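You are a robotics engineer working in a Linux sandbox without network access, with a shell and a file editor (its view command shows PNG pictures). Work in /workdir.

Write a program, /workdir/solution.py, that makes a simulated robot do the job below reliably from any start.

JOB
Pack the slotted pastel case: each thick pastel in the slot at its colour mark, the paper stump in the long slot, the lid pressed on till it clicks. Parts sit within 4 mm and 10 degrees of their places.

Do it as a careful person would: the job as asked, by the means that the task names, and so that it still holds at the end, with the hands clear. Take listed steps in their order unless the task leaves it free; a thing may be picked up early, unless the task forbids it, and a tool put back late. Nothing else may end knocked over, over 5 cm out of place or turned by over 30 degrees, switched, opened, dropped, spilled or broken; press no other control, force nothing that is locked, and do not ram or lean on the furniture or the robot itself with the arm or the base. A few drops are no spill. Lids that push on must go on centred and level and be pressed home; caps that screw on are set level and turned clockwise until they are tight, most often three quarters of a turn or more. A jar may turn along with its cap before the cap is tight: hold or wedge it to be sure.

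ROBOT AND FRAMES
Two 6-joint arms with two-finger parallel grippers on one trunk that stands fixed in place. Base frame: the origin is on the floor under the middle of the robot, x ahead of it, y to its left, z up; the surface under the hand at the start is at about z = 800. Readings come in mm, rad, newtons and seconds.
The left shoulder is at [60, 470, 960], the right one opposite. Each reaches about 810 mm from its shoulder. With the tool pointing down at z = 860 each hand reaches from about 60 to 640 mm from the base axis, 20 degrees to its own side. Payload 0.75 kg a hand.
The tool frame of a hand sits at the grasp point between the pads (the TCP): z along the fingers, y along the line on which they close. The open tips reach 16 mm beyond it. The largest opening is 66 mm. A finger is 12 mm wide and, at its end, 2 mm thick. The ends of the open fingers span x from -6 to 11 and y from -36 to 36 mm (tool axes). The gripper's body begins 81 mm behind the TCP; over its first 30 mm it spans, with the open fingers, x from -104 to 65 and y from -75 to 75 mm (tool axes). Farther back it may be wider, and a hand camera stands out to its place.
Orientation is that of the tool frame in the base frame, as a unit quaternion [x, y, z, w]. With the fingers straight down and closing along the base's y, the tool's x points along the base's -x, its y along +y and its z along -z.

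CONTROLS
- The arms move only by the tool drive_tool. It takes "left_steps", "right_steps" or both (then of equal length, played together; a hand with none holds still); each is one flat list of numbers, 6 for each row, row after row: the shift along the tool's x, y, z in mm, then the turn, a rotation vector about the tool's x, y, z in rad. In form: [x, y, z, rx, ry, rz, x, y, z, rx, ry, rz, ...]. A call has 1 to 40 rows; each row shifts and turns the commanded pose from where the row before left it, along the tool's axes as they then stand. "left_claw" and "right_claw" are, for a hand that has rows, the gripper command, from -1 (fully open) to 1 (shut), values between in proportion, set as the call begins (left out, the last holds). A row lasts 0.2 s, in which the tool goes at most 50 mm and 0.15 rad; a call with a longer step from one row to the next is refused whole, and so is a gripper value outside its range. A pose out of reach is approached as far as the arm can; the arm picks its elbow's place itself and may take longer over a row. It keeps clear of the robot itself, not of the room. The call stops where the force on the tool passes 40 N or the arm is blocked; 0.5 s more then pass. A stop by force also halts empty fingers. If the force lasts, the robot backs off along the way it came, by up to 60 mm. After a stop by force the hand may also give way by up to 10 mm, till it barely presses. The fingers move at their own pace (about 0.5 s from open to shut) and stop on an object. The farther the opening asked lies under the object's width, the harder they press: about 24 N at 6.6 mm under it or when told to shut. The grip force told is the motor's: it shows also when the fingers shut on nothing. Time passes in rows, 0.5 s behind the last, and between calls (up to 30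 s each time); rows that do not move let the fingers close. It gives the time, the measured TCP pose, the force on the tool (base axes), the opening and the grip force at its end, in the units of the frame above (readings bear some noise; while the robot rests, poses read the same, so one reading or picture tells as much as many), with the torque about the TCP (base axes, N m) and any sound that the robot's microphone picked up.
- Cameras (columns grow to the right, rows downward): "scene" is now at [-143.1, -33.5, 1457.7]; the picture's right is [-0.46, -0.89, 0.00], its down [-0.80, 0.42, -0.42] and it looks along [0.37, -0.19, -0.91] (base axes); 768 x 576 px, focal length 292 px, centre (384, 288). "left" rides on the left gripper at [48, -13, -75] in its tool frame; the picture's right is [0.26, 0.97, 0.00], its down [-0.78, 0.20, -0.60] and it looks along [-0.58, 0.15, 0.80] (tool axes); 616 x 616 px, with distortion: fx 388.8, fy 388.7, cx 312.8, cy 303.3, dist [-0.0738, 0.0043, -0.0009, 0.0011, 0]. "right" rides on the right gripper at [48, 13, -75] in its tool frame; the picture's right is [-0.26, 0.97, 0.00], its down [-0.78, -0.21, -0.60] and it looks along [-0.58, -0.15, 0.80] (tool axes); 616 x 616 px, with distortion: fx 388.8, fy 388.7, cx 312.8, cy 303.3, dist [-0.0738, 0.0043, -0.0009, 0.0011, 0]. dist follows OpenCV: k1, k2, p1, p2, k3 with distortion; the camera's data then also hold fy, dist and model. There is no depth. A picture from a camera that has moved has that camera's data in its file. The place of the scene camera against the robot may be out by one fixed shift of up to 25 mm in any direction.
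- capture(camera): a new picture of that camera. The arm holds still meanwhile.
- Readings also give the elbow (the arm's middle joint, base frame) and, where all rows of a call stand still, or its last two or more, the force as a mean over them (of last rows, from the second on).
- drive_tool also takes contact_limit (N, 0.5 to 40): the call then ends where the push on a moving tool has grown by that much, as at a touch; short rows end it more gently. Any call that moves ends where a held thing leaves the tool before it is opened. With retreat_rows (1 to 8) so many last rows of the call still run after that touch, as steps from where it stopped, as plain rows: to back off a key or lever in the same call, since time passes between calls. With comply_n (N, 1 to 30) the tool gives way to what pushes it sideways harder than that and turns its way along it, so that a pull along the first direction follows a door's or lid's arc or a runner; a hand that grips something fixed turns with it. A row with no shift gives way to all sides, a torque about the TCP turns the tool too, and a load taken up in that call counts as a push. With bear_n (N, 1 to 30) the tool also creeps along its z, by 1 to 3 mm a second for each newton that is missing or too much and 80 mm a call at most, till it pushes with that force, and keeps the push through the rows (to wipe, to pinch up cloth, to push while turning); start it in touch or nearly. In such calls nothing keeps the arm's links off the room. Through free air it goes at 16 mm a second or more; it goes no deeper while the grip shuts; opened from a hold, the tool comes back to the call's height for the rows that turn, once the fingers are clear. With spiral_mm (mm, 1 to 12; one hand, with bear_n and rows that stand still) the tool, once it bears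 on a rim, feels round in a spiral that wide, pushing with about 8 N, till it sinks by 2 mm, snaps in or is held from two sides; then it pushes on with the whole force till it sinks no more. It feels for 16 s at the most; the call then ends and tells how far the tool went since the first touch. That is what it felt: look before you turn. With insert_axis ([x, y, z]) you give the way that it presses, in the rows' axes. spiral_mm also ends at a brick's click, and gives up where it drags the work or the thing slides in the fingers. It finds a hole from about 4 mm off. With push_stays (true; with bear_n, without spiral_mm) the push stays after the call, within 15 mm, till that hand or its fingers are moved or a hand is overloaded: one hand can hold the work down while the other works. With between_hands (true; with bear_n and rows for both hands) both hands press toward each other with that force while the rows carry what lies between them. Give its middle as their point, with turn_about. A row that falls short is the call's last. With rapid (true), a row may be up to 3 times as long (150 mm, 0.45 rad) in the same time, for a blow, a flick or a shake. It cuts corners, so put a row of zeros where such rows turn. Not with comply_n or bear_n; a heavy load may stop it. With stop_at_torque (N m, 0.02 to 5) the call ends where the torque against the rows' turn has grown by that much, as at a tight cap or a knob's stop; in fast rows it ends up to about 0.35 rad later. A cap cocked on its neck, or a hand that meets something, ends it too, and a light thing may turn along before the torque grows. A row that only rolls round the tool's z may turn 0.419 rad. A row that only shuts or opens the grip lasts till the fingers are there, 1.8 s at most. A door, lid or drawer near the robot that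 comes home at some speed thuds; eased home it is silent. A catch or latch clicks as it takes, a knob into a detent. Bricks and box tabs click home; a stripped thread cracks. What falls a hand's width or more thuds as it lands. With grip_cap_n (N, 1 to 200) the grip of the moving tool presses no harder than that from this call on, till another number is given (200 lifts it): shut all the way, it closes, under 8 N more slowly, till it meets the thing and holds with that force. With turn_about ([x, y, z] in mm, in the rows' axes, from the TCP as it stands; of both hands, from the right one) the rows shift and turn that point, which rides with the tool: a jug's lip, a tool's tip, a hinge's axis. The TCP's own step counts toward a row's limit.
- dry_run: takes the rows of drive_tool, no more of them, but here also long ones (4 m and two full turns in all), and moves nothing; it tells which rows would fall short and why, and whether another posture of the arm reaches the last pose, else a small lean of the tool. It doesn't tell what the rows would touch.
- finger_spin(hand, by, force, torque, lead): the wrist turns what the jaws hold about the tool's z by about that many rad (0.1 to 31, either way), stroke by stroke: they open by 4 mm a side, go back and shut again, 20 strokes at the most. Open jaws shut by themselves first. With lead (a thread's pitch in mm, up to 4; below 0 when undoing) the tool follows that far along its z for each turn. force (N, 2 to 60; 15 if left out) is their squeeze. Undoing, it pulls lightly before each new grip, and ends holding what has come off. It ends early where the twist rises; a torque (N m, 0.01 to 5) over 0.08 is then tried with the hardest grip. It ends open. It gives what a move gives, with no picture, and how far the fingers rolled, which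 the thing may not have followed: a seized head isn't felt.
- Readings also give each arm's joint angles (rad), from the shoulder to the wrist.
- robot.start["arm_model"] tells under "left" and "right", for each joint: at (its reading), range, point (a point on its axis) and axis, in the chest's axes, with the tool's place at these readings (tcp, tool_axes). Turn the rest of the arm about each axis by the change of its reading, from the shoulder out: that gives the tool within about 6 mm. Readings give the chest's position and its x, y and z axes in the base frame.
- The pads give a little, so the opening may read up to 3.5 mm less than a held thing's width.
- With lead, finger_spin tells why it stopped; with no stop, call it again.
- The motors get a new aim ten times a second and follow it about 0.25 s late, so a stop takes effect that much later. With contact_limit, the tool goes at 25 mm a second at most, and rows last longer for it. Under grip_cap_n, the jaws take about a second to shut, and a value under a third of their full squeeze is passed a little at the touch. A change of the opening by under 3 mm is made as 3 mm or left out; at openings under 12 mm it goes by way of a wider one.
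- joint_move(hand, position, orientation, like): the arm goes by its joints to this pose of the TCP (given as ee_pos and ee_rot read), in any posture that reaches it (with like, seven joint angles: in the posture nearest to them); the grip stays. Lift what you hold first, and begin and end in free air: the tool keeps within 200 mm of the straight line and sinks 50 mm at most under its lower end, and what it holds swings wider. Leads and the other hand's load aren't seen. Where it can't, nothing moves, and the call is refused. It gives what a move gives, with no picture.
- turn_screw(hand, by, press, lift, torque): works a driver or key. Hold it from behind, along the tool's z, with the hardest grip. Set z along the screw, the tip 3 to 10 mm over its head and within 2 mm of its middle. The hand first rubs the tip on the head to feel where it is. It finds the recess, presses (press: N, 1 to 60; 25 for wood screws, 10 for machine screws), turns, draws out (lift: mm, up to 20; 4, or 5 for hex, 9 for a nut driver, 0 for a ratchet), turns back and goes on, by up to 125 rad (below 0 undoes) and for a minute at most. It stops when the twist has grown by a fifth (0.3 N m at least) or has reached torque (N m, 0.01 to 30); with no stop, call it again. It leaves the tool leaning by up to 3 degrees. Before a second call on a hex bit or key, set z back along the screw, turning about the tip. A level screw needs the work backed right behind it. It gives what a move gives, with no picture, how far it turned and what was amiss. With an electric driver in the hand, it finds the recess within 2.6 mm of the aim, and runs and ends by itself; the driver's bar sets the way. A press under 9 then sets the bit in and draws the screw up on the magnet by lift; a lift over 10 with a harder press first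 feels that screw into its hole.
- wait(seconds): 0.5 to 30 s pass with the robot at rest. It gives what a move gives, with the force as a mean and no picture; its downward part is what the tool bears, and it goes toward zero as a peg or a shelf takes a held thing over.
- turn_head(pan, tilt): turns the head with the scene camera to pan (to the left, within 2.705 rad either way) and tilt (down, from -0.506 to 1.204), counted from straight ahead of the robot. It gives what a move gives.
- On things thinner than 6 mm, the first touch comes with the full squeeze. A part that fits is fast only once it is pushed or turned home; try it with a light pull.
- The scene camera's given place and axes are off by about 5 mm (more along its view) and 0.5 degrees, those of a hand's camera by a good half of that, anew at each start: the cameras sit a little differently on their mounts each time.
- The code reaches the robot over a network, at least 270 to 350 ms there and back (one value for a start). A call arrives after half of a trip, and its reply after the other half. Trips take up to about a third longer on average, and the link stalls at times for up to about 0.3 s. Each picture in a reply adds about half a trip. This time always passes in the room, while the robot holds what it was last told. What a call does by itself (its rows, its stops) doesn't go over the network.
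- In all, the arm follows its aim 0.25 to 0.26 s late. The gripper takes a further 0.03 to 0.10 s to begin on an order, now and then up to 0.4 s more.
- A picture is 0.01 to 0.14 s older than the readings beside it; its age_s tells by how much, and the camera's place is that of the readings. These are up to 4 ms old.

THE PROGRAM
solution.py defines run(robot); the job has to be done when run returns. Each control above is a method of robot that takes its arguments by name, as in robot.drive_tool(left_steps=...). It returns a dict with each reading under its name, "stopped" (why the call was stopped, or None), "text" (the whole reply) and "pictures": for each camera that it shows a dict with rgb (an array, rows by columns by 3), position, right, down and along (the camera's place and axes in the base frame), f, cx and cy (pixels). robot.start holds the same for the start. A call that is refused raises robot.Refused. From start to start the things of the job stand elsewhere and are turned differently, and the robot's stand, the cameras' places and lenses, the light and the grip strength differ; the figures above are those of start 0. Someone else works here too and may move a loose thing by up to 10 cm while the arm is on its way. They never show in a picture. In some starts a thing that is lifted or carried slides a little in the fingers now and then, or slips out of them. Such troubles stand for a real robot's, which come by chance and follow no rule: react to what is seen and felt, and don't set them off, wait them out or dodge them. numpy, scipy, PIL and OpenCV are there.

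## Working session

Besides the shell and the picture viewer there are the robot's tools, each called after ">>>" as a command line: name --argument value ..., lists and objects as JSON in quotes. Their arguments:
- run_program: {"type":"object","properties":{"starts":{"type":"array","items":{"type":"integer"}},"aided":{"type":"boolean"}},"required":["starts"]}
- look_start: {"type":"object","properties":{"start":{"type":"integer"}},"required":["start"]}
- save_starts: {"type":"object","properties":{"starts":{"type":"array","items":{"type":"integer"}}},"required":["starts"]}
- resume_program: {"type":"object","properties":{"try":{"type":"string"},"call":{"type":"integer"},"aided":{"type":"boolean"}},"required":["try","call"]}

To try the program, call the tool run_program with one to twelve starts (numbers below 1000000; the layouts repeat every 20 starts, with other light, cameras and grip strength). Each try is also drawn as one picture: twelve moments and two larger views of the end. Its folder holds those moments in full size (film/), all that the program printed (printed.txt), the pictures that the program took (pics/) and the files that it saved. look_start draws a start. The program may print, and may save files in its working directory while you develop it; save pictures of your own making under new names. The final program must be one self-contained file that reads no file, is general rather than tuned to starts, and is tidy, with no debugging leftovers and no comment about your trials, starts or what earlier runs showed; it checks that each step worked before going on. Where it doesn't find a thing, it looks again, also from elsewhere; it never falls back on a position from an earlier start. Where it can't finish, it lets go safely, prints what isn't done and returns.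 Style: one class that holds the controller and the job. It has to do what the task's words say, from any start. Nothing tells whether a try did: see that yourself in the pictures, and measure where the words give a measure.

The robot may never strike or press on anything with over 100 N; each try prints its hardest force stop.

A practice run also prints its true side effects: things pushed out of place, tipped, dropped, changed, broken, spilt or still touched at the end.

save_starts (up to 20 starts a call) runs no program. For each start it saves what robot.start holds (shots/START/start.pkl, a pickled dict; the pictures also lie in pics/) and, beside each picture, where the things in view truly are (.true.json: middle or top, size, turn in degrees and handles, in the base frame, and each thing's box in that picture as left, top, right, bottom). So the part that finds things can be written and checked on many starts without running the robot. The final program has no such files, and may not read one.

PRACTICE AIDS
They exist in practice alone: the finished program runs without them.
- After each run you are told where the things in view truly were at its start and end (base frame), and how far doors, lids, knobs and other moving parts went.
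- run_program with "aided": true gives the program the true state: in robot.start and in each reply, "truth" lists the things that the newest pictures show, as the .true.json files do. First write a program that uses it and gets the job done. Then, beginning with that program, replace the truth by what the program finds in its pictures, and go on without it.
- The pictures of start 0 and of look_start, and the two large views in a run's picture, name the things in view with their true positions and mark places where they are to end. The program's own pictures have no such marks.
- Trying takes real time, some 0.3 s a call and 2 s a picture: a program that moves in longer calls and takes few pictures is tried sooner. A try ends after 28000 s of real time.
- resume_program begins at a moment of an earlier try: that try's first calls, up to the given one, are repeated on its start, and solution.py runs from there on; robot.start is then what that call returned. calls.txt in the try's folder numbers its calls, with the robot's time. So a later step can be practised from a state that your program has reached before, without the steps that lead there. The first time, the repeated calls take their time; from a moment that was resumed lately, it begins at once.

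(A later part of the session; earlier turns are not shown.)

```bash
cd /workdir && cat src/c_control.py src/z_final.py
```

```text
# ---------------------------------------------------------------- the controller and the job

class PastelPacker:
    """Drives both arms, keeps track of what the cameras have seen, and packs the case."""

    def __init__(self, robot):
        self.robot = robot
        self.reading = dict(robot.start)
        self.arms = {hand: self.describe_arm(hand) for hand in HANDS}
        self.state = np.zeros(34)
        self.state[STATE["table"]] = TABLE_Z
        self.spread = np.diag(np.square(ARM_SPREAD * 2 + [20, 20, 0.2] * 3 + [2.0]))
        self.rods = []             # the pastels and the stump, as far as they have been found
        self.doubts = []           # where a rod has not shown from close by; if found there again, it is tried
        self.misses = []           # where the fingers have shut on nothing
        self.centrings = 0
        self.heard = ""
        self.lid_closed = False
        self.fallen_lid = None     # where the lid has slipped out of the fingers
        self.far_limit = np.inf    # beyond this x stand tall things

    # ------------------------------------------------------------ the arms' geometry

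    def describe_arm(self, hand):
        start, model = self.robot.start, self.robot.start["arm_model"][hand]
        chest = pose(np.array(start["chest axes"]).T, start["chest position"])
        tool = chest @ pose(Rotation.from_matrix(np.array(model["tool_axes"]).T).as_matrix(), model["tcp"])
        points = apply(chest, np.array(model["point"])[JOINTS])
        return SimpleNamespace(
            at=np.array(model["at"])[JOINTS], limits=np.array(model["range"])[JOINTS], points=points, tool=tool,
            axes=unit(np.array(model["axis"])[JOINTS] @ chest[:3, :3].T), wrist=apply(invert(tool), points[4]),
            mount=invert(self.read_pose(hand)) @ camera_pose(start["pictures"][hand]),
            command=self.read_pose(hand), way=np.zeros(6), bias=np.zeros(6), grip=None, load=None)

    def read_pose(self, hand):
        return pose(Rotation.from_quat(self.reading[hand + "_ee_rot"]).as_matrix(), self.reading[hand + "_ee_pos"])

    def forward(self, hand, joints, slopes=False):
        """The tool's pose at these joint angles, and its Jacobian if asked for."""
        arm, frame, columns = self.arms[hand], np.eye(4), []
        for point, axis, angle in zip(arm.points, arm.axes, joints - arm.at):
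            if slopes:
                columns.append((apply(frame, point), frame[:3, :3] @ axis))
            rotation = turn(axis * angle)
            frame = frame @ pose(rotation, point - rotation @ point)
        frame = frame @ arm.tool
        if not slopes:
            return frame
        points, axes = np.array(columns).transpose(1, 0, 2)
        return frame, np.c_[np.cross(axes, frame[:3, 3] - points), axes].T

    def inverse(self, hand, goal, joints):
        """Joint angles near the given ones that put the tool at a pose, or as near as they can."""
        joints, scale = np.array(joints, float), np.array([1, 1, 1, 200, 200, 200])
        for _ in range(30):
            frame, slopes = self.forward(hand, joints, slopes=True)
            error, slopes = pose_error(goal, frame) * scale, slopes * scale[:, None]
            if abs(error).max() < 0.02:
                break
            step = np.linalg.solve(slopes.T @ slopes + 20 * np.eye(6), slopes.T @ error)
            joints += step * min(1, 0.4 / abs(step).max())
            joints[2] = max(joints[2], 0.4)
        return joints

    def joints(self, hand, read=None):
        """The motors' angles, worked out from the read pose, which is told more finely than they are."""
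        told = np.array(self.reading[hand + "_joint angles"])[JOINTS]
        return self.inverse(hand, self.read_pose(hand) if read is None else read, told)

    def offsets(self, hand):
        return self.state[STATE[hand]][:6]

    def tool(self, hand):
        """Where the tool truly is."""
        return self.forward(hand, self.joints(hand) + self.offsets(hand))

    def mount(self, hand, errors=None):
        """The camera's true pose in the tool frame."""
        return self.arms[hand].mount @ twist((self.state[STATE[hand]] if errors is None else errors)[6:12])

    def stretch(self, hand, tool):
        arm = self.arms[hand]
        return np.linalg.norm(apply(tool, arm.wrist) - arm.points[1])

    def frame(self, name):
        x, y, yaw = self.state[STATE[name]]
        return pose(turn(yaw * Z), [x, y, self.table])

    @property
    def table(self):
        return self.state[STATE["table"]][0]

    def opening(self, hand):
        return self.reading[hand + "_width"]

    # ------------------------------------------------------------ moving

    def drive(self, hand, commands, opening=None, **options):
        """Send the hand through commanded poses; returns why it was stopped, if it was."""
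        arm, chain = self.arms[hand], [self.arms[hand].command]
        for command in commands:
            start, error = chain[-1], pose_error(command, chain[-1])
            count = int(1 + max(np.linalg.norm(error[:3]) / 48, np.linalg.norm(error[3:]) / 0.145))
            chain += [advanced(start, error * (k + 1) / count) for k in range(count)]
        if opening is not None:
            options[hand + "_claw"] = claw(opening)
        for first in range(0, len(chain) - 1, 40):
            rows = chain[first:first + 41]
            options[hand + "_steps"] = [float(v) for a, b in zip(rows, rows[1:]) for v in untwist(invert(a) @ b)]
            try:
                reply = self.robot.drive_tool(**options)
            except self.robot.Refused as refusal:
                raise Setback(f"a move of the {hand} arm was refused: {refusal}") from refusal
            self.reading.update(reply)
            self.heard += str(reply.get("heard", ""))
            arm.command = rows[-1]
            if self.reading["stopped"]:
                arm.command, arm.way = self.read_pose(hand), np.zeros(6)
                return self.reading["stopped"]
        return None

    def route(self, hand, goals, speed):
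        """Motor angles, row by row, along straight lines through true poses, easing in and out."""
        joints = self.joints(hand) + self.offsets(hand)
        here, rows = self.forward(hand, joints), [joints]
        for goal in goals:
            error = pose_error(goal, here)
            count = int(np.ceil(max(np.linalg.norm(error[:3]) / speed, np.linalg.norm(error[3:]) / 0.09, 0.1)))
            for part in np.arange(1, count + 1) / count:
                part -= 0.3 * np.sin(2 * np.pi * part) / (2 * np.pi)
                rows.append(self.inverse(hand, advanced(here, part * error), rows[-1]))
            here = goal
        return np.array(rows) - self.offsets(hand)

    def slack(self, hand):
        """How far each joint's command stands from its reading, apart from the lead against friction."""
        arm, joints = self.arms[hand], self.joints(hand)
        return self.inverse(hand, arm.command, joints) - joints - arm.way * FRICTION

    def move(self, hand, *goals, speed=28.0, **options):
        """Move through true poses, each joint's command leading by its friction."""
        arm, rows, slack = self.arms[hand], self.route(hand, goals, speed), self.slack(hand)
        commands, gone = [], 0.0
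        for before, row in zip(rows, rows[1:]):
            arm.way = np.clip(arm.way + (row - before) / 0.0012, -1, 1)
            gone = min(1.0, gone + abs(row - before).max() / 0.3)
            commands.append(self.forward(hand, row + slack + gone ** 2 * (arm.bias - slack) + arm.way * FRICTION))
        stopped = self.drive(hand, commands + commands[-1:] * 2, **options)
        if stopped:
            raise Setback(f"the {hand} arm was stopped: {stopped}")
        if gone > 0.9:
            arm.bias += 0.25 * np.clip(self.slack(hand) - arm.bias, -0.02, 0.02)

    def settle(self, hand, goal, within=0.7, tries=6):
        """Creep up on a true pose; returns the distance left."""
        for attempt in range(tries + 1):
            error = pose_error(goal, self.tool(hand))
            distance = np.linalg.norm(error[:3] * [1, 1, 0.7])
            if attempt == tries or (distance < within and np.linalg.norm(error[3:]) < 0.02):
                return distance
            self.move(hand, goal)

    def set_fingers(self, hand, opening, **options):
        """Open or shut the fingers on the spot, and wait till they are there or have stopped on something."""
        for attempt in range(4):
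            before = self.opening(hand)
            self.drive(hand, [self.arms[hand].command] * 2, opening, **options)
            if abs(self.opening(hand) - opening) < 2 or (attempt and abs(self.opening(hand) - before) < 1.5):
                return

    # ------------------------------------------------------------ looking and calibrating

    def look(self, hand, *names, whole=False):
        """Take a picture with a hand's camera and fit the named things to it; one that shows whole is searched for."""
        picture = self.robot.capture(camera=hand)["pictures"][hand]
        view = make_view(picture, None, hand)
        view.joints = self.joints(hand, camera_pose(picture) @ invert(self.arms[hand].mount))
        view.opening, view.fits, view.missing = self.opening(hand), {}, []
        self.spread[STATE[hand], STATE[hand]] += np.square(ARM_DRIFT)
        self.place_camera(view)
        self.hide_hand(view)
        self.hide_other_hand(view)
        view.free, view.near_free = view.clear.copy(), cv2.dilate(view.clear, np.ones((25, 25)))
        self.place_loads()
        hide_rods(view, self.rods)
        for name in names:
            self.track(view, name, whole)
        return view

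    def place_loads(self):
        for hand, arm in self.arms.items():
            if arm.load:
                tool, rod = self.tool(hand), arm.load
                rod.centre, rod.axis, rod.support = apply(tool, arm.grip.centre), tool[:3, :3] @ arm.grip.axis, None

    def place_camera(self, view, play=np.zeros(6)):
        view.tool = self.forward(view.hand, view.joints + self.offsets(view.hand)) @ twist(play)
        view.camera = view.tool @ self.mount(view.hand)

    def hide_hand(self, view):
        local = invert(self.mount(view.hand))
        for side in (-1, 1):
            hide(view, apply(local, finger_points(side, view.opening, (0, 20, 40, 60))))
            hide(view, apply(local, carriage_points(side, view.opening)))

    def hide_other_hand(self, view):
        other = OTHER[view.hand]
        for side in (-1, 1):
            points = apply(invert(view.camera) @ self.tool(other), finger_points(side, self.opening(other), (0, 70)))
            if points[:, 2].min() > 20:
                hide(view, points, 3)

    def absorb(self, index, value, spread):
        """Take a new estimate of some unknowns into the filter."""
        block = np.ix_(index, index)
        gain = self.spread[:, index] @ np.linalg.inv(self.spread[block])
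        self.state += gain @ (value - self.state[index])
        self.spread += gain @ (spread - self.spread[block]) @ gain.T
        self.spread = (self.spread + self.spread.T) / 2

    def fit_thing(self, view, name, place=None, doubt=(0.2, 0.2, 0.001), start=None):
        """Fit a thing to a view, either at its known place or afresh near a given one."""
        index = np.r_[STATE[view.hand], STATE[name], STATE["table"]]
        prior, spread = np.r_[self.state[index], np.zeros(6)], np.diag(np.r_[np.zeros(16), np.square(PLAY)])
        spread[:16, :16] = self.spread[np.ix_(index, index)]
        if place is not None:
            prior[12:15], spread[12:15], spread[:, 12:15] = place, 0, 0
        spread[12:15, 12:15] += np.diag(np.square(doubt))

        def camera_of(value):
            thing = pose(turn(value[14] * Z), [value[12], value[13], value[15]])
            tool = self.forward(view.hand, view.joints + value[:6]) @ twist(value[16:])
            return invert(thing) @ tool @ self.mount(view.hand, value)

        reaches = (10, 6, 4, 3) if doubt[0] < 1 else (24, 16, 10, 6, 4, 3)
        fit = fit_edges(view, EDGES[name], camera_of, prior, spread, reaches, start)
        fit.index, fit.prior_spread, fit.afresh = index, spread[:16, :16], place is not None
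        fit.good = fit.count >= max(20, 0.6 * fit.shown) and fit.share > 0.3 and fit.surprise < 40
        return fit

    def accept(self, view, name, fit):
        if fit.afresh:
            self.spread[STATE[name]], self.spread[:, STATE[name]] = 0, 0
        self.spread[np.ix_(fit.index, fit.index)] = fit.prior_spread
        self.absorb(fit.index, fit.value[:16], fit.spread[:16, :16])
        self.place_camera(view, fit.value[16:])
        view.fits[name] = fit
        for rod in self.rods:
            if rod.support:
                frame = self.frame(rod.support)
                rod.centre, rod.axis = apply(frame, rod.local_centre), frame[:3, :3] @ rod.local_axis

    def track(self, view, name, whole):
        """Fit a thing where it was, else where a nudge may have left it, else wherever it shows."""
        fit = self.fit_thing(view, name)
        if not fit.good and fit.shown >= 25:
            fit = self.fit_thing(view, name, doubt=(3, 3, 0.025))
            fit.good &= fit.count > min(0.85 * fit.shown, 70)
            found = self.search(view, name) if whole and not fit.good else None
            if found:
                unmoved = self.fit_thing(view, name, start=found.value)
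                fit = unmoved if unmoved.good and unmoved.count > 0.9 * found.count else found
            if not fit.good:
                view.missing.append(name)
        if fit.good:
            self.accept(view, name, fit)

    def search(self, view, name):
        """Find a thing anywhere near its last place.  All three have much the same outline, as has a sheet of paper."""
        def right(fit):
            if name == "case":
                return label_runs_right(view, fit.camera)
            off_case = np.linalg.norm(fit.value[12:14] - self.frame("case")[:2, 3]) > 130
            return off_case and (name == "lid" or fit.sides == 4)

        fits = [self.fit_thing(view, name, place[1:], (8, 8, 0.08))
                for place in match_plan(view, name, self.frame(name)[:3, 3], (120, 120))]
        fits = [fit for fit in fits if fit.good and fit.corner and fit.count >= 70
                and (fit.share > 0.6 or fit.count > 0.88 * fit.shown) and right(fit)]
        return max(fits, key=lambda fit: fit.count ** 2 / fit.shown, default=None)

    def fit_fingers(self, view):
        """Find the camera's place on the hand from the outline of the open fingers."""
        index, everywhere = STATE[view.hand], np.ones_like(view.clear)
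        prior, spread = self.state[index], self.spread[np.ix_(index, index)]
        starts = [prior + np.pad(shift, (6, 3)) for shift in product((-4, 0, 4), (-4, 0, 4), (-8, 0, 8))]
        fits = [fit_edges(view, finger_edges, lambda value: self.mount(view.hand, value), prior, spread,
                          (14, 8, 4, 2), start, everywhere, 0) for start in starts]
        fit = max(fits, key=lambda fit: fit.count)
        if fit.count < 52 or fit.surprise > 25:
            return False
        self.absorb(index, fit.value, fit.spread)
        return True

    def viewpoint(self, hand, target, distance, pitch=-0.35, yaw=0.0, roll=0.0, ahead=-0.22):
        """A tool pose whose camera sees a point above the fingers; it leans outward as the reach demands."""
        arm, mount = self.arms[hand], self.mount(hand)
        outward = unit((target - arm.points[1]) * [1, 1, 0])
        for lean in np.arange(0, 1.2, 0.05):
            axes = turn(lean * np.cross(outward, Z)) @ grip_axes(turn(yaw * Z) @ X, pitch, roll)
            tool = pose(axes, target - axes @ apply(mount, distance * unit(np.array([0, ahead, 1]))))
            if self.stretch(hand, tool) < EASY_STRETCH - 7:
                break
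        return tool

    def parking(self, hand):
        return pose(FINGERS_DOWN, [320, 330 * SIDE[hand], self.table + 160])

    def travel(self, hand, goal, height=70.0, **options):
        """Go to a pose by a way that keeps the tool at least so high over the table."""
        floor, here = self.table + height, self.tool(hand)
        error = pose_error(goal, here)
        near = np.linalg.norm(error[:2]) < 25 and np.linalg.norm(error[3:]) < 0.5
        rise, drop = ([] if near or end[2, 3] > floor - 5 else [shifted(end, (floor - end[2, 3]) * Z)]
                      for end in (here, goal))
        if np.linalg.norm(error[3:]) > 2.2:
            rise.append(pose(FINGERS_DOWN, np.maximum((here + goal)[:3, 3] / 2, [-999, -999, floor])))
        self.move(hand, *rise, *drop, goal, **options)

    def park(self, hand):
        if np.linalg.norm((self.parking(hand) - self.tool(hand))[:3, 3]) > 20:
            self.travel(hand, self.parking(hand), height=80)

    def overview(self, name):
        """Rough places of a thing: those that the scene camera suggests, then a grid over where it may be."""
        for hand in HANDS:
            self.travel(hand, shifted(self.parking(hand), OUT_OF_VIEW), height=80)
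        picture = self.robot.capture(camera="scene")["pictures"]["scene"]
        middle, half = REACH[name]
        seen = match_plan(make_view(picture, camera_pose(picture)), name, np.r_[middle, self.table], half)
        grid = np.add(middle, list(product((-50, 70), (0, 140, -140))))
        return [place[1:] for place in seen] + [(x, y, np.pi / 2) for x, y in grid]

    def hover_over(self, hand, name, distance=290, pitch=-0.3, yaw=0.0):
        """Go to where the camera sees all of a thing; empty fingers open out of the way."""
        goal = self.viewpoint(hand, self.frame(name)[:3, 3], distance, pitch, yaw)
        self.travel(hand, goal, opening=None if self.arms[hand].grip else FULL_OPENING)

    def locate(self, hand, name):
        """Find a thing with a hand's camera, from several sides, led by the scene camera."""
        for place in self.overview(name):
            self.state[STATE[name]] = place
            for side in ((290, -0.3, 0.0), (330, -0.1, 0.3), (270, -0.4, -0.3)):
                self.hover_over(hand, name, *side)
                view = self.look(hand)
                fit = self.search(view, name)
                if fit and fit.sides >= 3:
                    return self.accept(view, name, fit)
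        raise Setback(f"the {name} was not found")

    def confirm(self, hand, name):
        """Make sure where a thing is, by a look at the whole of it."""
        self.park(OTHER[hand])
        self.hover_over(hand, name, 260, -0.2)
        fit = self.look(hand, name, whole=True).fits.get(name)
        if not (fit and fit.corner):
            self.locate(hand, name)

    def calibrate_camera(self, hand, backdrop):
        """Find the camera's place on the hand.  In the lightest of several pictures only the fingers stay dark."""
        lightest = 0
        for x, y, _ in self.overview(backdrop):
            for shift in ((-50, -55), (10, -55), (10, 55), (-50, 55)):
                target = np.r_[np.add((x, y), shift), self.table + 10]
                self.travel(hand, self.viewpoint(hand, target, 200, pitch=-0.1, ahead=-0.17), opening=FULL_OPENING)
                picture = self.look(hand).picture
                lightest = np.maximum(lightest, picture["rgb"])
            if self.fit_fingers(make_view(dict(picture, rgb=lightest), None, hand)):
                return
        raise Setback(f"the {hand} fingers were not seen clearly")

    def calibrate_arm(self, hand, name, poses):
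        """Learn an arm's errors by looking at a known thing from several sides."""
        for distance, pitch, yaw, roll in poses:
            middle = self.frame(name)[:3, 3]
            self.travel(hand, self.viewpoint(hand, middle, distance, pitch, yaw * SIDE[hand], roll * SIDE[hand]))
            self.look(hand, name, whole=True)

    def prepare(self):
        """Find the case, the lid and the board, and calibrate both arms on them."""
        sides = ((230, 0.15, 0.4, 0.0), (220, -0.3, -0.3, -0.3), (200, 0.0, 0.0, -0.7))
        self.calibrate_camera("right", "lid")
        self.locate("right", "case")
        self.calibrate_arm("right", "case", sides)
        self.locate("right", "lid")
        self.calibrate_camera("left", "board")
        self.locate("left", "board")
        self.calibrate_arm("left", "board", sides[:2])
        self.calibrate_arm("left", "case", ((240, -0.1, -0.3, -0.3), (200, 0.0, 0.0, -0.7)))
        self.far_limit = self.frame("board")[0, 3] + 240


def run(robot):
    PastelPacker(robot).do_job()
```

>>> run_program --starts '[300,301,302,303,304,305,306,307,308,309,310,311]'

```text
start 300: the program ran to its end; ended at 1343 s after 742 calls; force stops 0; side effects: none; picture: runs/022_start300/film.png
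truly, at the start (base frame, mm): slotted pastel case middle [388.0, -211.0, 810.0], turned -90.0 degrees; thick cream pastel middle [321.0, 39.0, 814.0], turned -6.0 degrees; thick yellow pastel middle [412.0, 186.0, 814.0], turned -6.0 degrees; thick pink pastel middle [395.0, 31.0, 814.0], turned -6.0 degrees; thick orange pastel middle [339.0, 194.0, 814.0], turned -6.0 degrees; thick red pastel middle [334.0, 155.0, 814.0], turned -6.0 degrees; thick brown pastel middle [326.0, 78.0, 814.0], turned -6.0 degrees; thick white pastel middle [403.0, 108.0, 814.0], turned -6.0 degrees; thick grey pastel middle [421.0, 147.0, 814.0], turned 177.0 degrees; thick teal pastel middle [330.0, 117.0, 814.0], turned -6.0 degrees; thick blue pastel middle [317.0, 0.0, 814.0], turned -6.0 degrees; thick purple pastel middle [399.0, 69.0, 814.0], turned -6.0 degrees; thick black pastel middle [390.0, -8.0, 814.0], turned -6.0 degrees; thick paper stump middle [380.0, 231.0, 814.0], turned -6.0 degrees; pastel case lid middle [355.0, -507.0, 821.0], turned -87.0 degrees; ribbed sorting board middle [367.0, 112.0, 805.0], turned -96.0 degrees
truly, at the end (base frame, mm): slotted pastel case middle [388.0, -211.0, 810.0], turned -90.0 degrees; thick cream pastel middle [348.0, -103.0, 817.0], turned 1.0 degrees; thick yellow pastel middle [348.0, -137.0, 817.0], turned -1.0 degrees; thick pink pastel middle [348.0, -175.0, 817.0], turned 1.0 degrees; thick orange pastel middle [349.0, -211.0, 817.0], turned 1.0 degrees; thick red pastel middle [347.0, -246.0, 817.0], turned 0.0 degrees; thick brown pastel middle [348.0, -281.0, 817.0], turned 0.0 degrees; pastel case lid middle [388.0, -211.0, 838.0], turned -90.0 degrees; ribbed sorting board middle [367.0, 115.0, 805.0],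 turned -96.0 degrees; cream pastel middle [538.0, -424.0, 807.0], turned -52.0 degrees; graphite stick middle [521.0, -191.0, 803.0], turned 122.0 degrees; oak moulding sample middle [530.0, -145.0, 805.0], turned 108.0 degrees; blank pastel card middle [605.0, 245.0, 803.0], turned -88.0 degrees; walnut moulding sample middle [576.0, -149.0, 805.0], turned 108.0 degrees; sunset painting middle [631.0, -402.0, 808.0], turned -63.0 degrees; microfibre cloth middle [630.0, 473.0, 811.0], its own corners [[548.0, 551.0, 803.0], [546.0, 540.0, 809.0], [534.0, 534.0, 812.0], [555.0, 552.0, 820.0]], 27% lying open
The case is packed and shut.

start 301: the program ran to its end; ended at 1371 s after 779 calls; force stops 0; side effects: none; picture: runs/022_start301/film.png
truly, at the start (base frame, mm): slotted pastel case middle [431.0, -140.0, 810.0], turned -84.0 degrees; thick cream pastel middle [358.0, 107.0, 814.0], turned -9.0 degrees; thick yellow pastel middle [456.0, 249.0, 814.0], turned -9.0 degrees; thick pink pastel middle [431.0, 95.0, 814.0], turned -9.0 degrees; thick orange pastel middle [383.0, 261.0, 814.0], turned -9.0 degrees; thick red pastel middle [377.0, 223.0, 814.0], turned -9.0 degrees; thick brown pastel middle [330.0, 150.0, 814.0], turned 176.0 degrees; thick white pastel middle [443.0, 172.0, 814.0], turned -9.0 degrees; thick grey pastel middle [450.0, 211.0, 814.0], turned -9.0 degrees; thick teal pastel middle [370.0, 184.0, 814.0], turned -9.0 degrees; thick blue pastel middle [352.0, 69.0, 814.0], turned -9.0 degrees; thick purple pastel middle [437.0, 134.0, 814.0], turned -9.0 degrees; thick black pastel middle [425.0, 57.0, 814.0], turned -9.0 degrees; thick paper stump middle [426.0, 296.0, 814.0], turned -9.0 degrees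; pastel case lid middle [416.0, -467.0, 821.0], turned 100.0 degrees; ribbed sorting board middle [407.0, 178.0, 805.0], turned -99.0 degrees
truly, at the end (base frame, mm): slotted pastel case middle [431.0, -140.0, 810.0], turned -84.0 degrees; pastel case lid middle [431.0, -140.0, 838.0], turned 96.0 degrees; ribbed sorting board middle [407.0, 178.0, 805.0], turned -99.0 degrees; cream pastel middle [588.0, -374.0, 807.0], turned -52.0 degrees; blank pastel card middle [655.0, 295.0, 803.0], turned -88.0 degrees; oak moulding sample middle [580.0, -95.0, 805.0], turned 108.0 degrees; sunset painting middle [681.0, -352.0, 808.0], turned -63.0 degrees; walnut moulding sample middle [626.0, -99.0, 805.0], turned 108.0 degrees; blending stump middle [625.0, 71.0, 805.0], turned -6.0 degrees; microfibre cloth middle [680.0, 523.0, 811.0], its own corners [[598.0, 601.0, 803.0], [596.0, 590.0, 809.0], [584.0, 584.0, 812.0], [605.0, 602.0, 820.0]], 27% lying open; sanding block middle [672.0, -104.0, 810.0], turned -89.0 degrees
The case is packed and shut.

start 302: the program ran to its end; ended at 1304 s after 726 calls; force stops 0; side effects: none; picture: runs/022_start302/film.png
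truly, at the start (base frame, mm): slotted pastel case middle [338.0, -163.0, 810.0], turned -87.0 degrees; thick cream pastel middle [314.0, 97.0, 814.0], turned 6.0 degrees; thick yellow pastel middle [369.0, 260.0, 814.0], turned 7.0 degrees; thick pink pastel middle [445.0, 60.0, 811.0], turned -41.0 degrees; thick orange pastel middle [296.0, 252.0, 814.0], turned 7.0 degrees; thick red pastel middle [300.0, 213.0, 814.0], turned 7.0 degrees; thick brown pastel middle [309.0, 135.0, 814.0], turned 7.0 degrees; thick white pastel middle [378.0, 183.0, 814.0], turned 7.0 degrees; thick grey pastel middle [374.0, 221.0, 814.0], turned 7.0 degrees; thick teal pastel middle [304.0, 174.0, 814.0], turned 7.0 degrees; thick blue pastel middle [318.0, 58.0, 814.0], turned 7.0 degrees; thick purple pastel middle [383.0, 144.0, 814.0], turned 7.0 degrees; thick black pastel middle [346.0, 11.0, 808.0], turned 172.0 degrees; thick paper stump middle [328.0, 297.0, 814.0], turned 7.0 degrees; pastel case lid middle [338.0, -458.0, 821.0], turned -92.0 degrees; ribbed sorting board middle [341.0, 178.0, 805.0], turned -83.0 degrees
truly, at the end (base frame, mm): slotted pastel case middle [338.0, -163.0, 810.0], turned -87.0 degrees; thick cream pastel middle [293.0, -57.0, 817.0], turned 2.0 degrees; thick yellow pastel middle [297.0, -94.0, 817.0], turned 1.0 degrees; thick pink pastel middle [297.0, -130.0, 817.0], turned 3.0 degrees; thick orange pastel middle [300.0, -166.0, 817.0], turned 4.0 degrees; thick red pastel middle [300.0, -199.0, 817.0], turned 2.0 degrees; thick brown pastel middle [304.0, -239.0, 818.0], turned 4.0 degrees; pastel case lid middle [338.0, -163.0, 838.0], turned -87.0 degrees; ribbed sorting board middle [341.0, 179.0, 805.0], turned -83.0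 degrees; cream pastel middle [538.0, -374.0, 807.0], turned -52.0 degrees; graphite stick middle [521.0, -141.0, 803.0], turned 122.0 degrees; blank pastel card middle [605.0, 295.0, 803.0], turned -88.0 degrees; oak moulding sample middle [530.0, -95.0, 805.0], turned 108.0 degrees; sunset painting middle [631.0, -352.0, 808.0], turned -63.0 degrees; walnut moulding sample middle [576.0, -99.0, 805.0], turned 108.0 degrees; blending stump middle [575.0, 71.0, 805.0], turned -6.0 degrees
The case is packed and shut.

start 303: the program ran to its end; ended at 1589 s after 886 calls; force stops 0; side effects: none; picture: runs/022_start303/film.png
truly, at the start (base frame, mm): slotted pastel case middle [491.0, -133.0, 810.0], turned -93.0 degrees; thick cream pastel middle [443.0, 114.0, 814.0], turned 11.0 degrees; thick yellow pastel middle [486.0, 281.0, 814.0], turned 11.0 degrees; thick pink pastel middle [515.0, 128.0, 814.0], turned 11.0 degrees; thick orange pastel middle [414.0, 268.0, 814.0], turned 11.0 degrees; thick red pastel middle [421.0, 229.0, 814.0], turned 11.0 degrees; thick brown pastel middle [435.0, 153.0, 814.0], turned 11.0 degrees; thick white pastel middle [500.0, 205.0, 814.0], turned 11.0 degrees; thick grey pastel middle [493.0, 243.0, 814.0], turned 11.0 degrees; thick teal pastel middle [428.0, 191.0, 814.0], turned 11.0 degrees; thick blue pastel middle [450.0, 76.0, 814.0], turned 11.0 degrees; thick purple pastel middle [508.0, 166.0, 814.0], turned 11.0 degrees; thick black pastel middle [522.0, 90.0, 814.0], turned 11.0 degrees; thick paper stump middle [442.0, 315.0, 814.0], turned 11.0 degrees; pastel case lid middle [479.0, -444.0, 821.0], turned -101.0 degrees; ribbed sorting board middle [464.0, 198.0, 805.0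], turned -79.0 degrees
truly, at the end (base frame, mm): slotted pastel case middle [492.0, -133.0, 810.0], turned -93.0 degrees; thick cream pastel middle [458.0, -22.0, 817.0], turned -1.0 degrees; thick yellow pastel middle [455.0, -57.0, 817.0], turned -2.0 degrees; thick pink pastel middle [452.0, -93.0, 817.0], turned -2.0 degrees; thick orange pastel middle [453.0, -133.0, 818.0], turned -5.0 degrees; thick red pastel middle [451.0, -169.0, 818.0], turned -3.0 degrees; thick brown pastel middle [446.0, -201.0, 818.0], turned 0.0 degrees; pastel case lid middle [492.0, -133.0, 838.0], turned -93.0 degrees; ribbed sorting board middle [466.0, 192.0, 805.0], turned -80.0 degrees; cream pastel middle [638.0, -374.0, 807.0], turned -52.0 degrees; blank pastel card middle [705.0, 295.0, 803.0], turned -88.0 degrees; oak moulding sample middle [630.0, -95.0, 805.0], turned 108.0 degrees
Setback: the cream pastel has slid too far to be handed over.
The case is packed and shut.

start 304: the program ran to its end; ended at 1438 s after 802 calls; force stops 0; side effects: none; picture: runs/022_start304/film.png
truly, at the start (base frame, mm): slotted pastel case middle [462.0, -161.0, 810.0], turned -97.0 degrees; thick cream pastel middle [392.0, 91.0, 814.0], turned -7.0 degrees; thick yellow pastel middle [484.0, 238.0, 814.0], turned -7.0 degrees; thick pink pastel middle [466.0, 83.0, 814.0], turned -7.0 degrees; thick orange pastel middle [411.0, 246.0, 814.0], turned -7.0 degrees; thick red pastel middle [406.0, 207.0, 814.0], turned -7.0 degrees; thick brown pastel middle [397.0, 130.0, 814.0], turned -7.0 degrees; thick white pastel middle [474.0, 160.0, 814.0], turned -7.0 degrees; thick grey pastel middle [523.0, 196.0, 813.0], turned -3.0 degrees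; thick teal pastel middle [401.0, 169.0, 814.0], turned -7.0 degrees; thick blue pastel middle [366.0, -6.0, 808.0], turned 157.0 degrees; thick purple pastel middle [470.0, 121.0, 814.0], turned -7.0 degrees; thick black pastel middle [484.0, -17.0, 808.0], turned 173.0 degrees; thick paper stump middle [452.0, 283.0, 814.0], turned -7.0 degrees; pastel case lid middle [468.0, -468.0, 821.0], turned -88.0 degrees; ribbed sorting board middle [438.0, 165.0, 805.0], turned -97.0 degrees
truly, at the end (base frame, mm): slotted pastel case middle [463.0, -160.0, 810.0], turned -97.0 degrees; thick cream pastel middle [434.0, -48.0, 817.0], turned -7.0 degrees; thick yellow pastel middle [431.0, -84.0, 817.0], turned -4.0 degrees; thick pink pastel middle [426.0, -119.0, 817.0], turned -8.0 degrees; thick orange pastel middle [424.0, -154.0, 817.0], turned -7.0 degrees; thick red pastel middle [419.0, -189.0, 817.0], turned -6.0 degrees; thick brown pastel middle [413.0, -227.0, 818.0], turned -3.0 degrees; pastel case lid middle [463.0, -160.0, 838.0], turned -97.0 degrees; ribbed sorting board middle [439.0, 164.0, 805.0], turned -97.0 degrees; cream pastel middle [638.0, -374.0, 807.0], turned -52.0 degrees; blank pastel card middle [705.0, 295.0, 803.0], turned -88.0 degrees; oak moulding sample middle [630.0, -95.0, 805.0], turned 108.0 degrees; sunset painting middle [731.0, -352.0, 808.0], turned -63.0 degrees
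The case is packed and shut.

start 305: the program ran to its end; ended at 1416 s after 785 calls; force stops 0; side effects: none; picture: runs/022_start305/film.png
truly, at the start (base frame, mm): slotted pastel case middle [356.0, -194.0, 810.0], turned -95.0 degrees; thick cream pastel middle [316.0, 57.0, 814.0], turned 0.0 degrees; thick yellow pastel middle [390.0, 213.0, 814.0], turned 0.0 degrees; thick pink pastel middle [390.0, 57.0, 814.0], turned 0.0 degrees; thick orange pastel middle [316.0, 213.0, 814.0], turned 0.0 degrees; thick red pastel middle [316.0, 174.0, 814.0], turned 0.0 degrees; thick brown pastel middle [316.0, 96.0, 814.0], turned 0.0 degrees; thick white pastel middle [449.0, 143.0, 808.0], turned 82.0 degrees; thick grey pastel middle [390.0, 174.0, 814.0], turned 0.0 degrees; thick teal pastel middle [316.0, 135.0, 814.0], turned 0.0 degrees; thick blue pastel middle [330.0, -38.0, 808.0], turned 180.0 degrees; thick purple pastel middle [390.0, 96.0, 814.0], turned 0.0 degrees; thick black pastel middle [390.0, 18.0, 814.0], turned 0.0 degrees; thick paper stump middle [353.0, 254.0, 814.0], turned 0.0 degrees; pastel case lid middle [387.0, -520.0, 821.0], turned -96.0 degrees; ribbed sorting board middle [353.0, 135.0, 805.0], turned -90.0 degrees
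truly, at the end (base frame, mm): slotted pastel case middle [356.0, -194.0, 810.0], turned -95.0 degrees; thick cream pastel middle [328.0, -83.0, 817.0], turned -4.0 degrees; thick yellow pastel middle [323.0, -118.0, 817.0], turned -5.0 degrees; thick pink pastel middle [320.0, -156.0, 817.0], turned -3.0 degrees; thick orange pastel middle [318.0, -193.0, 818.0], turned -7.0 degrees; thick red pastel middle [315.0, -224.0, 817.0], turned -5.0 degrees; thick brown pastel middle [310.0, -260.0, 817.0], turned -6.0 degrees; pastel case lid middle [356.0, -194.0, 838.0], turned -95.0 degrees; ribbed sorting board middle [353.0, 136.0, 805.0], turned -90.0 degrees; cream pastel middle [538.0, -424.0, 807.0], turned -52.0 degrees; oak moulding sample middle [530.0, -145.0, 805.0], turned 108.0 degrees; blank pastel card middle [605.0, 245.0, 803.0], turned -88.0 degrees; walnut moulding sample middle [576.0, -149.0, 805.0], turned 108.0 degrees; sunset painting middle [631.0, -402.0, 808.0], turned -63.0 degrees; microfibre cloth middle [630.0, 473.0, 811.0], its own corners [[548.0, 551.0, 803.0], [546.0, 541.0, 809.0], [534.0, 535.0, 812.0], [555.0, 552.0, 820.0]], 27% lying open; sanding block middle [622.0, -154.0, 810.0], turned -89.0 degrees
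Setback: the right arm was stopped: stopped in row 6 (right hand): the held thing left the tool; the commanded pose is now the measured one.
Setback: the lid is not where it was.
The case is packed and shut.

start 306: the program ran to its end; ended at 1582 s after 847 calls; force stops 0; side effects: none; picture: runs/022_start306/film.png
truly, at the start (base frame, mm): slotted pastel case middle [365.0, -163.0, 810.0], turned -89.0 degrees; thick cream pastel middle [322.0, 88.0, 814.0], turned 2.0 degrees; thick yellow pastel middle [390.0, 247.0, 814.0], turned 2.0 degrees; thick pink pastel middle [396.0, 91.0, 814.0], turned 2.0 degrees; thick orange pastel middle [316.0, 244.0, 814.0], turned 2.0 degrees; thick red pastel middle [317.0, 205.0, 814.0], turned 2.0 degrees; thick brown pastel middle [321.0, 127.0, 814.0], turned 2.0 degrees; thick white pastel middle [393.0, 169.0, 814.0], turned 2.0 degrees; thick grey pastel middle [391.0, 208.0, 814.0], turned 2.0 degrees; thick teal pastel middle [319.0, 166.0, 814.0], turned 2.0 degrees; thick blue pastel middle [309.0, -11.0, 808.0], turned 162.0 degrees; thick purple pastel middle [395.0, 130.0, 814.0], turned 2.0 degrees; thick black pastel middle [398.0, 52.0, 814.0], turned 2.0 degrees; thick paper stump middle [351.0, 286.0, 814.0], turned 2.0 degrees; pastel case lid middle [389.0, -463.0, 821.0], turned -96.0 degrees; ribbed sorting board middle [356.0, 167.0, 805.0], turned -88.0 degrees
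truly, at the end (base frame, mm): slotted pastel case middle [365.0, -163.0, 810.0], turned -88.0 degrees; pastel case lid middle [365.0, -163.0, 838.0], turned -88.0 degrees; ribbed sorting board middle [356.0, 169.0, 805.0], turned -88.0 degrees; cream pastel middle [538.0, -374.0, 807.0], turned -52.0 degrees; graphite stick middle [521.0, -141.0, 803.0], turned 122.0 degrees; blank pastel card middle [605.0, 295.0, 803.0], turned -88.0 degrees; oak moulding sample middle [530.0, -95.0, 805.0], turned 108.0 degrees; sunset painting middle [631.0, -352.0, 808.0], turned -63.0 degrees; walnut moulding sample middle [576.0, -99.0, 805.0], turned 108.0 degrees; blending stump middle [575.0, 71.0, 805.0], turned -6.0 degrees; microfibre cloth middle [630.0, 523.0, 811.0], its own corners [[548.0, 601.0, 803.0], [546.0, 591.0, 809.0], [534.0, 585.0, 812.0], [555.0, 602.0, 820.0]], 27% lying open; sanding block middle [622.0, -104.0, 810.0], turned -89.0 degrees; fixative pump middle [670.0, 125.0, 996.0], slid to -0.0 (shut 0.0, open 6.0); fixative bottle middle [670.0, 125.0, 890.0], turned -90.0 degrees; pencil middle [590.0, 45.0, 804.0], turned 3.0 degrees; terracotta pastel middle [672.0, -532.0, 811.0], turned -92.0 degrees
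truly, parts that move: fixative pump slides from 0 (shut) to 6 (open) mm: -0 at the start, -0 to -0 on the way, -0 at the end
Setback: the lid is not where it was.
The case is packed and shut.

start 307: the program ran to its end; ended at 1412 s after 791 calls; force stops 0; side effects: none; picture: runs/022_start307/film.png
truly, at the start (base frame, mm): slotted pastel case middle [443.0, -49.0, 810.0], turned -88.0 degrees; thick cream pastel middle [349.0, 203.0, 814.0], turned -6.0 degrees; thick yellow pastel middle [438.0, 351.0, 814.0], turned -6.0 degrees; thick pink pastel middle [418.0, 115.0, 808.0], turned 178.0 degrees; thick orange pastel middle [364.0, 358.0, 814.0], turned -6.0 degrees; thick red pastel middle [360.0, 319.0, 814.0], turned -6.0 degrees; thick brown pastel middle [353.0, 242.0, 814.0], turned -6.0 degrees; thick white pastel middle [430.0, 274.0, 814.0], turned -6.0 degrees; thick grey pastel middle [434.0, 312.0, 814.0], turned -6.0 degrees; thick teal pastel middle [356.0, 281.0, 814.0], turned -6.0 degrees; thick blue pastel middle [345.0, 164.0, 814.0], turned -6.0 degrees; thick purple pastel middle [426.0, 235.0, 814.0], turned -6.0 degrees; thick black pastel middle [418.0, 157.0, 814.0], turned -6.0 degrees; thick paper stump middle [405.0, 396.0, 814.0], turned -6.0 degrees; pastel case lid middle [417.0, -361.0, 821.0], turned 91.0 degrees; graphite stick middle [571.0, -41.0, 803.0], turned 122.0 degrees
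truly, at the end (base frame, mm): slotted pastel case middle [443.0, -49.0, 810.0], turned -88.0 degrees; pastel case lid middle [443.0, -49.0, 838.0], turned 92.0 degrees; ribbed sorting board middle [395.0, 274.0, 805.0], turned -96.0 degrees; cream pastel middle [588.0, -274.0, 807.0], turned -52.0 degrees; blank pastel card middle [655.0, 395.0, 803.0], turned -88.0 degrees; blending stump middle [625.0, 171.0, 805.0], turned -6.0 degrees; pencil middle [640.0, 145.0, 804.0], turned 3.0 degrees; sunset painting middle [681.0, -252.0, 808.0], turned -63.0 degrees; fixative pump middle [720.0, 225.0, 996.0], slid to -0.0 (shut 0.0, open 6.0); fixative bottle middle [720.0, 225.0, 890.0], turned -90.0 degrees; terracotta pastel middle [721.0, -432.0, 811.0], turned -92.0 degrees; brown pastel middle [713.0, -472.0, 813.0], turned -119.0 degrees; oak moulding sample middle [580.0, 5.0, 805.0], turned 108.0 degrees
truly, parts that move: fixative pump slides from 0 (shut) to 6 (open) mm: -0 at the start, -0 to -0 on the way, -0 at the end
The case is packed and shut.

start 308: the program ran to its end; ended at 1182 s after 675 calls; force stops 0; side effects: none; picture: runs/022_start308/film.png
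truly, at the start (base frame, mm): slotted pastel case middle [327.0, -83.0, 810.0], turned -88.0 degrees; thick cream pastel middle [317.0, 147.0, 814.0], turned 6.0 degrees; thick yellow pastel middle [374.0, 310.0, 814.0], turned 6.0 degrees; thick pink pastel middle [391.0, 155.0, 814.0], turned 6.0 degrees; thick orange pastel middle [300.0, 302.0, 814.0], turned 6.0 degrees; thick red pastel middle [305.0, 263.0, 814.0], turned 6.0 degrees; thick brown pastel middle [313.0, 186.0, 814.0], turned 6.0 degrees; thick white pastel middle [382.0, 233.0, 814.0], turned 6.0 degrees; thick grey pastel middle [378.0, 272.0, 814.0], turned 6.0 degrees; thick teal pastel middle [309.0, 225.0, 814.0], turned 6.0 degrees; thick blue pastel middle [321.0, 108.0, 814.0], turned 6.0 degrees; thick purple pastel middle [387.0, 194.0, 814.0], turned 6.0 degrees; thick black pastel middle [395.0, 116.0, 814.0], turned 6.0 degrees; thick paper stump middle [333.0, 347.0, 814.0], turned 6.0 degrees; pastel case lid middle [369.0, -398.0, 821.0], turned -103.0 degrees; graphite stick middle [521.0, -91.0, 803.0], turned 122.0 degrees
truly, at the end (base frame, mm): slotted pastel case middle [327.0, -83.0, 810.0], turned -88.0 degrees; thick cream pastel middle [282.0, 24.0, 817.0], turned 1.0 degrees; thick yellow pastel middle [283.0, -14.0, 817.0], turned 1.0 degrees; thick orange pastel middle [287.0, -85.0, 817.0], turned 1.0 degrees; thick red pastel middle [289.0, -123.0, 818.0], turned 2.0 degrees; thick brown pastel middle [289.0, -156.0, 818.0], turned 2.0 degrees; pastel case lid middle [327.0, -83.0, 838.0], turned -88.0 degrees; ribbed sorting board middle [349.0, 222.0, 805.0], turned -84.0 degrees; cream pastel middle [538.0, -324.0, 807.0], turned -52.0 degrees; blank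 pastel card middle [605.0, 345.0, 803.0], turned -88.0 degrees; graphite stick middle [521.0, -91.0, 803.0], turned 122.0 degrees; sunset painting middle [631.0, -302.0, 808.0], turned -63.0 degrees; blending stump middle [575.0, 121.0, 805.0], turned -6.0 degrees; oak moulding sample middle [530.0, -45.0, 805.0], turned 108.0 degrees; fixative pump middle [670.0, 175.0, 996.0], slid to -0.0 (shut 0.0, open 6.0); pencil middle [590.0, 95.0, 804.0], turned 3.0 degrees
truly, parts that move: fixative pump slides from 0 (shut) to 6 (open) mm: -0 at the start, -0 to -0 on the way, -0 at the end
The case is packed and shut.

start 309: the program ran to its end; ended at 1541 s after 862 calls; force stops 0; side effects: none; picture: runs/022_start309/film.png
truly, at the start (base frame, mm): slotted pastel case middle [534.0, -107.0, 810.0], turned -93.0 degrees; thick cream pastel middle [453.0, 159.0, 814.0], turned -4.0 degrees; thick yellow pastel middle [538.0, 309.0, 814.0], turned -4.0 degrees; thick pink pastel middle [597.0, 147.0, 808.0], turned 79.0 degrees; thick orange pastel middle [465.0, 314.0, 814.0], turned -4.0 degrees; thick red pastel middle [461.0, 275.0, 814.0], turned -4.0 degrees; thick brown pastel middle [456.0, 198.0, 814.0], turned -4.0 degrees; thick white pastel middle [532.0, 231.0, 814.0], turned -4.0 degrees; thick grey pastel middle [535.0, 270.0, 814.0], turned -4.0 degrees; thick teal pastel middle [458.0, 237.0, 814.0], turned -4.0 degrees; thick blue pastel middle [429.0, 85.0, 811.0], turned -66.0 degrees; thick purple pastel middle [530.0, 192.0, 814.0], turned -4.0 degrees; thick black pastel middle [523.0, 114.0, 814.0], turned -4.0 degrees; thick paper stump middle [504.0, 352.0, 814.0], turned -4.0 degrees; pastel case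 lid middle [528.0, -414.0, 821.0], turned -94.0 degrees; ribbed sorting board middle [495.0, 234.0, 805.0], turned -94.0 degrees
truly, at the end (base frame, mm): slotted pastel case middle [532.0, -115.0, 810.0], turned -92.0 degrees; thick cream pastel middle [493.0, -6.0, 817.0], turned -4.0 degrees; thick yellow pastel middle [494.0, -41.0, 817.0], turned -2.0 degrees; thick pink pastel middle [491.0, -75.0, 817.0], turned -3.0 degrees; thick orange pastel middle [492.0, -112.0, 817.0], turned 0.0 degrees; thick red pastel middle [492.0, -151.0, 817.0], turned -2.0 degrees; thick brown pastel middle [489.0, -184.0, 818.0], turned 1.0 degrees; pastel case lid middle [532.0, -115.0, 838.0], turned -92.0 degrees; ribbed sorting board middle [495.0, 232.0, 805.0], turned -95.0 degrees; cream pastel middle [688.0, -324.0, 807.0], turned -52.0 degrees
The case is packed and shut.

start 310: the program ran to its end; ended at 1516 s after 837 calls; force stops 0; side effects: none; picture: runs/022_start310/film.png
truly, at the start (base frame, mm): slotted pastel case middle [435.0, -138.0, 810.0], turned -97.0 degrees; thick cream pastel middle [342.0, 110.0, 814.0], turned -2.0 degrees; thick yellow pastel middle [421.0, 263.0, 814.0], turned -2.0 degrees; thick pink pastel middle [416.0, 108.0, 814.0], turned -2.0 degrees; thick orange pastel middle [348.0, 266.0, 814.0], turned -2.0 degrees; thick red pastel middle [346.0, 227.0, 814.0], turned -2.0 degrees; thick brown pastel middle [343.0, 149.0, 814.0], turned -2.0 degrees; thick white pastel middle [498.0, 111.0, 808.0], turned 85.0 degrees; thick grey pastel middle [420.0, 225.0, 814.0], turned -2.0 degrees; thick teal pastel middle [344.0, 188.0, 814.0], turned -2.0 degrees; thick blue pastel middle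 [340.0, 71.0, 814.0], turned -2.0 degrees; thick purple pastel middle [417.0, 146.0, 814.0], turned -2.0 degrees; thick black pastel middle [414.0, 69.0, 814.0], turned -2.0 degrees; thick paper stump middle [386.0, 306.0, 814.0], turned -2.0 degrees; pastel case lid middle [402.0, -463.0, 821.0], turned -87.0 degrees; ribbed sorting board middle [381.0, 187.0, 805.0], turned -92.0 degrees
truly, at the end (base frame, mm): slotted pastel case middle [381.0, -108.0, 810.0], turned -97.0 degrees; thick cream pastel middle [357.0, 5.0, 817.0], turned -8.0 degrees; thick yellow pastel middle [352.0, -33.0, 817.0], turned -10.0 degrees; thick pink pastel middle [345.0, -69.0, 817.0], turned -7.0 degrees; thick orange pastel middle [342.0, -103.0, 817.0], turned -7.0 degrees; thick red pastel middle [338.0, -140.0, 817.0], turned -6.0 degrees; thick brown pastel middle [331.0, -176.0, 818.0], turned -7.0 degrees; pastel case lid middle [381.0, -108.0, 838.0], turned -97.0 degrees; ribbed sorting board middle [381.0, 189.0, 805.0], turned -92.0 degrees; cream pastel middle [588.0, -374.0, 807.0], turned -52.0 degrees; graphite stick middle [571.0, -141.0, 803.0], turned 122.0 degrees; oak moulding sample middle [580.0, -95.0, 805.0], turned 108.0 degrees; blank pastel card middle [655.0, 295.0, 803.0], turned -88.0 degrees; sunset painting middle [681.0, -352.0, 808.0], turned -63.0 degrees; walnut moulding sample middle [626.0, -99.0, 805.0], turned 108.0 degrees; blending stump middle [625.0, 71.0, 805.0], turned -6.0 degrees
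Setback: the lid is not where it was.
The case is packed and shut.

start 311: the program ran to its end; ended at 1622 s after 906 calls; force stops 0; side effects: none; picture: runs/022_start311/film.png
truly, at the start (base frame, mm): slotted pastel case middle [488.0, -161.0, 810.0], turned -98.0 degrees; thick cream pastel middle [393.0, 102.0, 814.0], turned 0.0 degrees; thick yellow pastel middle [466.0, 258.0, 814.0], turned 0.0 degrees; thick pink pastel middle [467.0, 102.0, 814.0], turned 0.0 degrees; thick orange pastel middle [392.0, 258.0, 814.0], turned 0.0 degrees; thick red pastel middle [392.0, 219.0, 814.0], turned 0.0 degrees; thick brown pastel middle [393.0, 141.0, 814.0], turned 0.0 degrees; thick white pastel middle [466.0, 180.0, 814.0], turned 0.0 degrees; thick grey pastel middle [466.0, 219.0, 814.0], turned 0.0 degrees; thick teal pastel middle [392.0, 180.0, 814.0], turned 0.0 degrees; thick blue pastel middle [393.0, 63.0, 814.0], turned 0.0 degrees; thick purple pastel middle [467.0, 141.0, 814.0], turned 0.0 degrees; thick black pastel middle [489.0, 31.0, 808.0], turned 178.0 degrees; thick paper stump middle [429.0, 299.0, 814.0], turned 0.0 degrees; pastel case lid middle [490.0, -460.0, 821.0], turned -90.0 degrees; ribbed sorting board middle [429.0, 180.0, 805.0], turned -90.0 degrees
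truly, at the end (base frame, mm): slotted pastel case middle [488.0, -161.0, 810.0], turned -98.0 degrees; thick cream pastel middle [464.0, -50.0, 817.0], turned -7.0 degrees; thick yellow pastel middle [459.0, -85.0, 817.0], turned -9.0 degrees; thick pink pastel middle [454.0, -120.0, 817.0], turned -8.0 degrees; thick orange pastel middle [449.0, -154.0, 817.0], turned -8.0 degrees; thick red pastel middle [444.0, -190.0, 817.0], turned -8.0 degrees; thick brown pastel middle [438.0, -226.0, 817.0], turned -8.0 degrees; pastel case lid middle [488.0, -161.0, 838.0], turned -98.0 degrees; ribbed sorting board middle [431.0, 174.0, 805.0], turned -90.0 degrees; cream pastel middle [638.0, -374.0, 807.0], turned -52.0 degrees; blank pastel card middle [705.0, 295.0, 803.0], turned -88.0 degrees; oak moulding sample middle [630.0, -95.0, 805.0], turned 108.0 degrees; sunset painting middle [731.0, -352.0, 808.0], turned -63.0 degrees
The case is packed and shut.
```

```bash
cd /workdir && cp solution.py final_v17.py && rm -rf src_v17 && cp -r src src_v17 && OMP_NUM_THREADS=1 timeout 560 python t106.py 022
```

```text
(no output)
```

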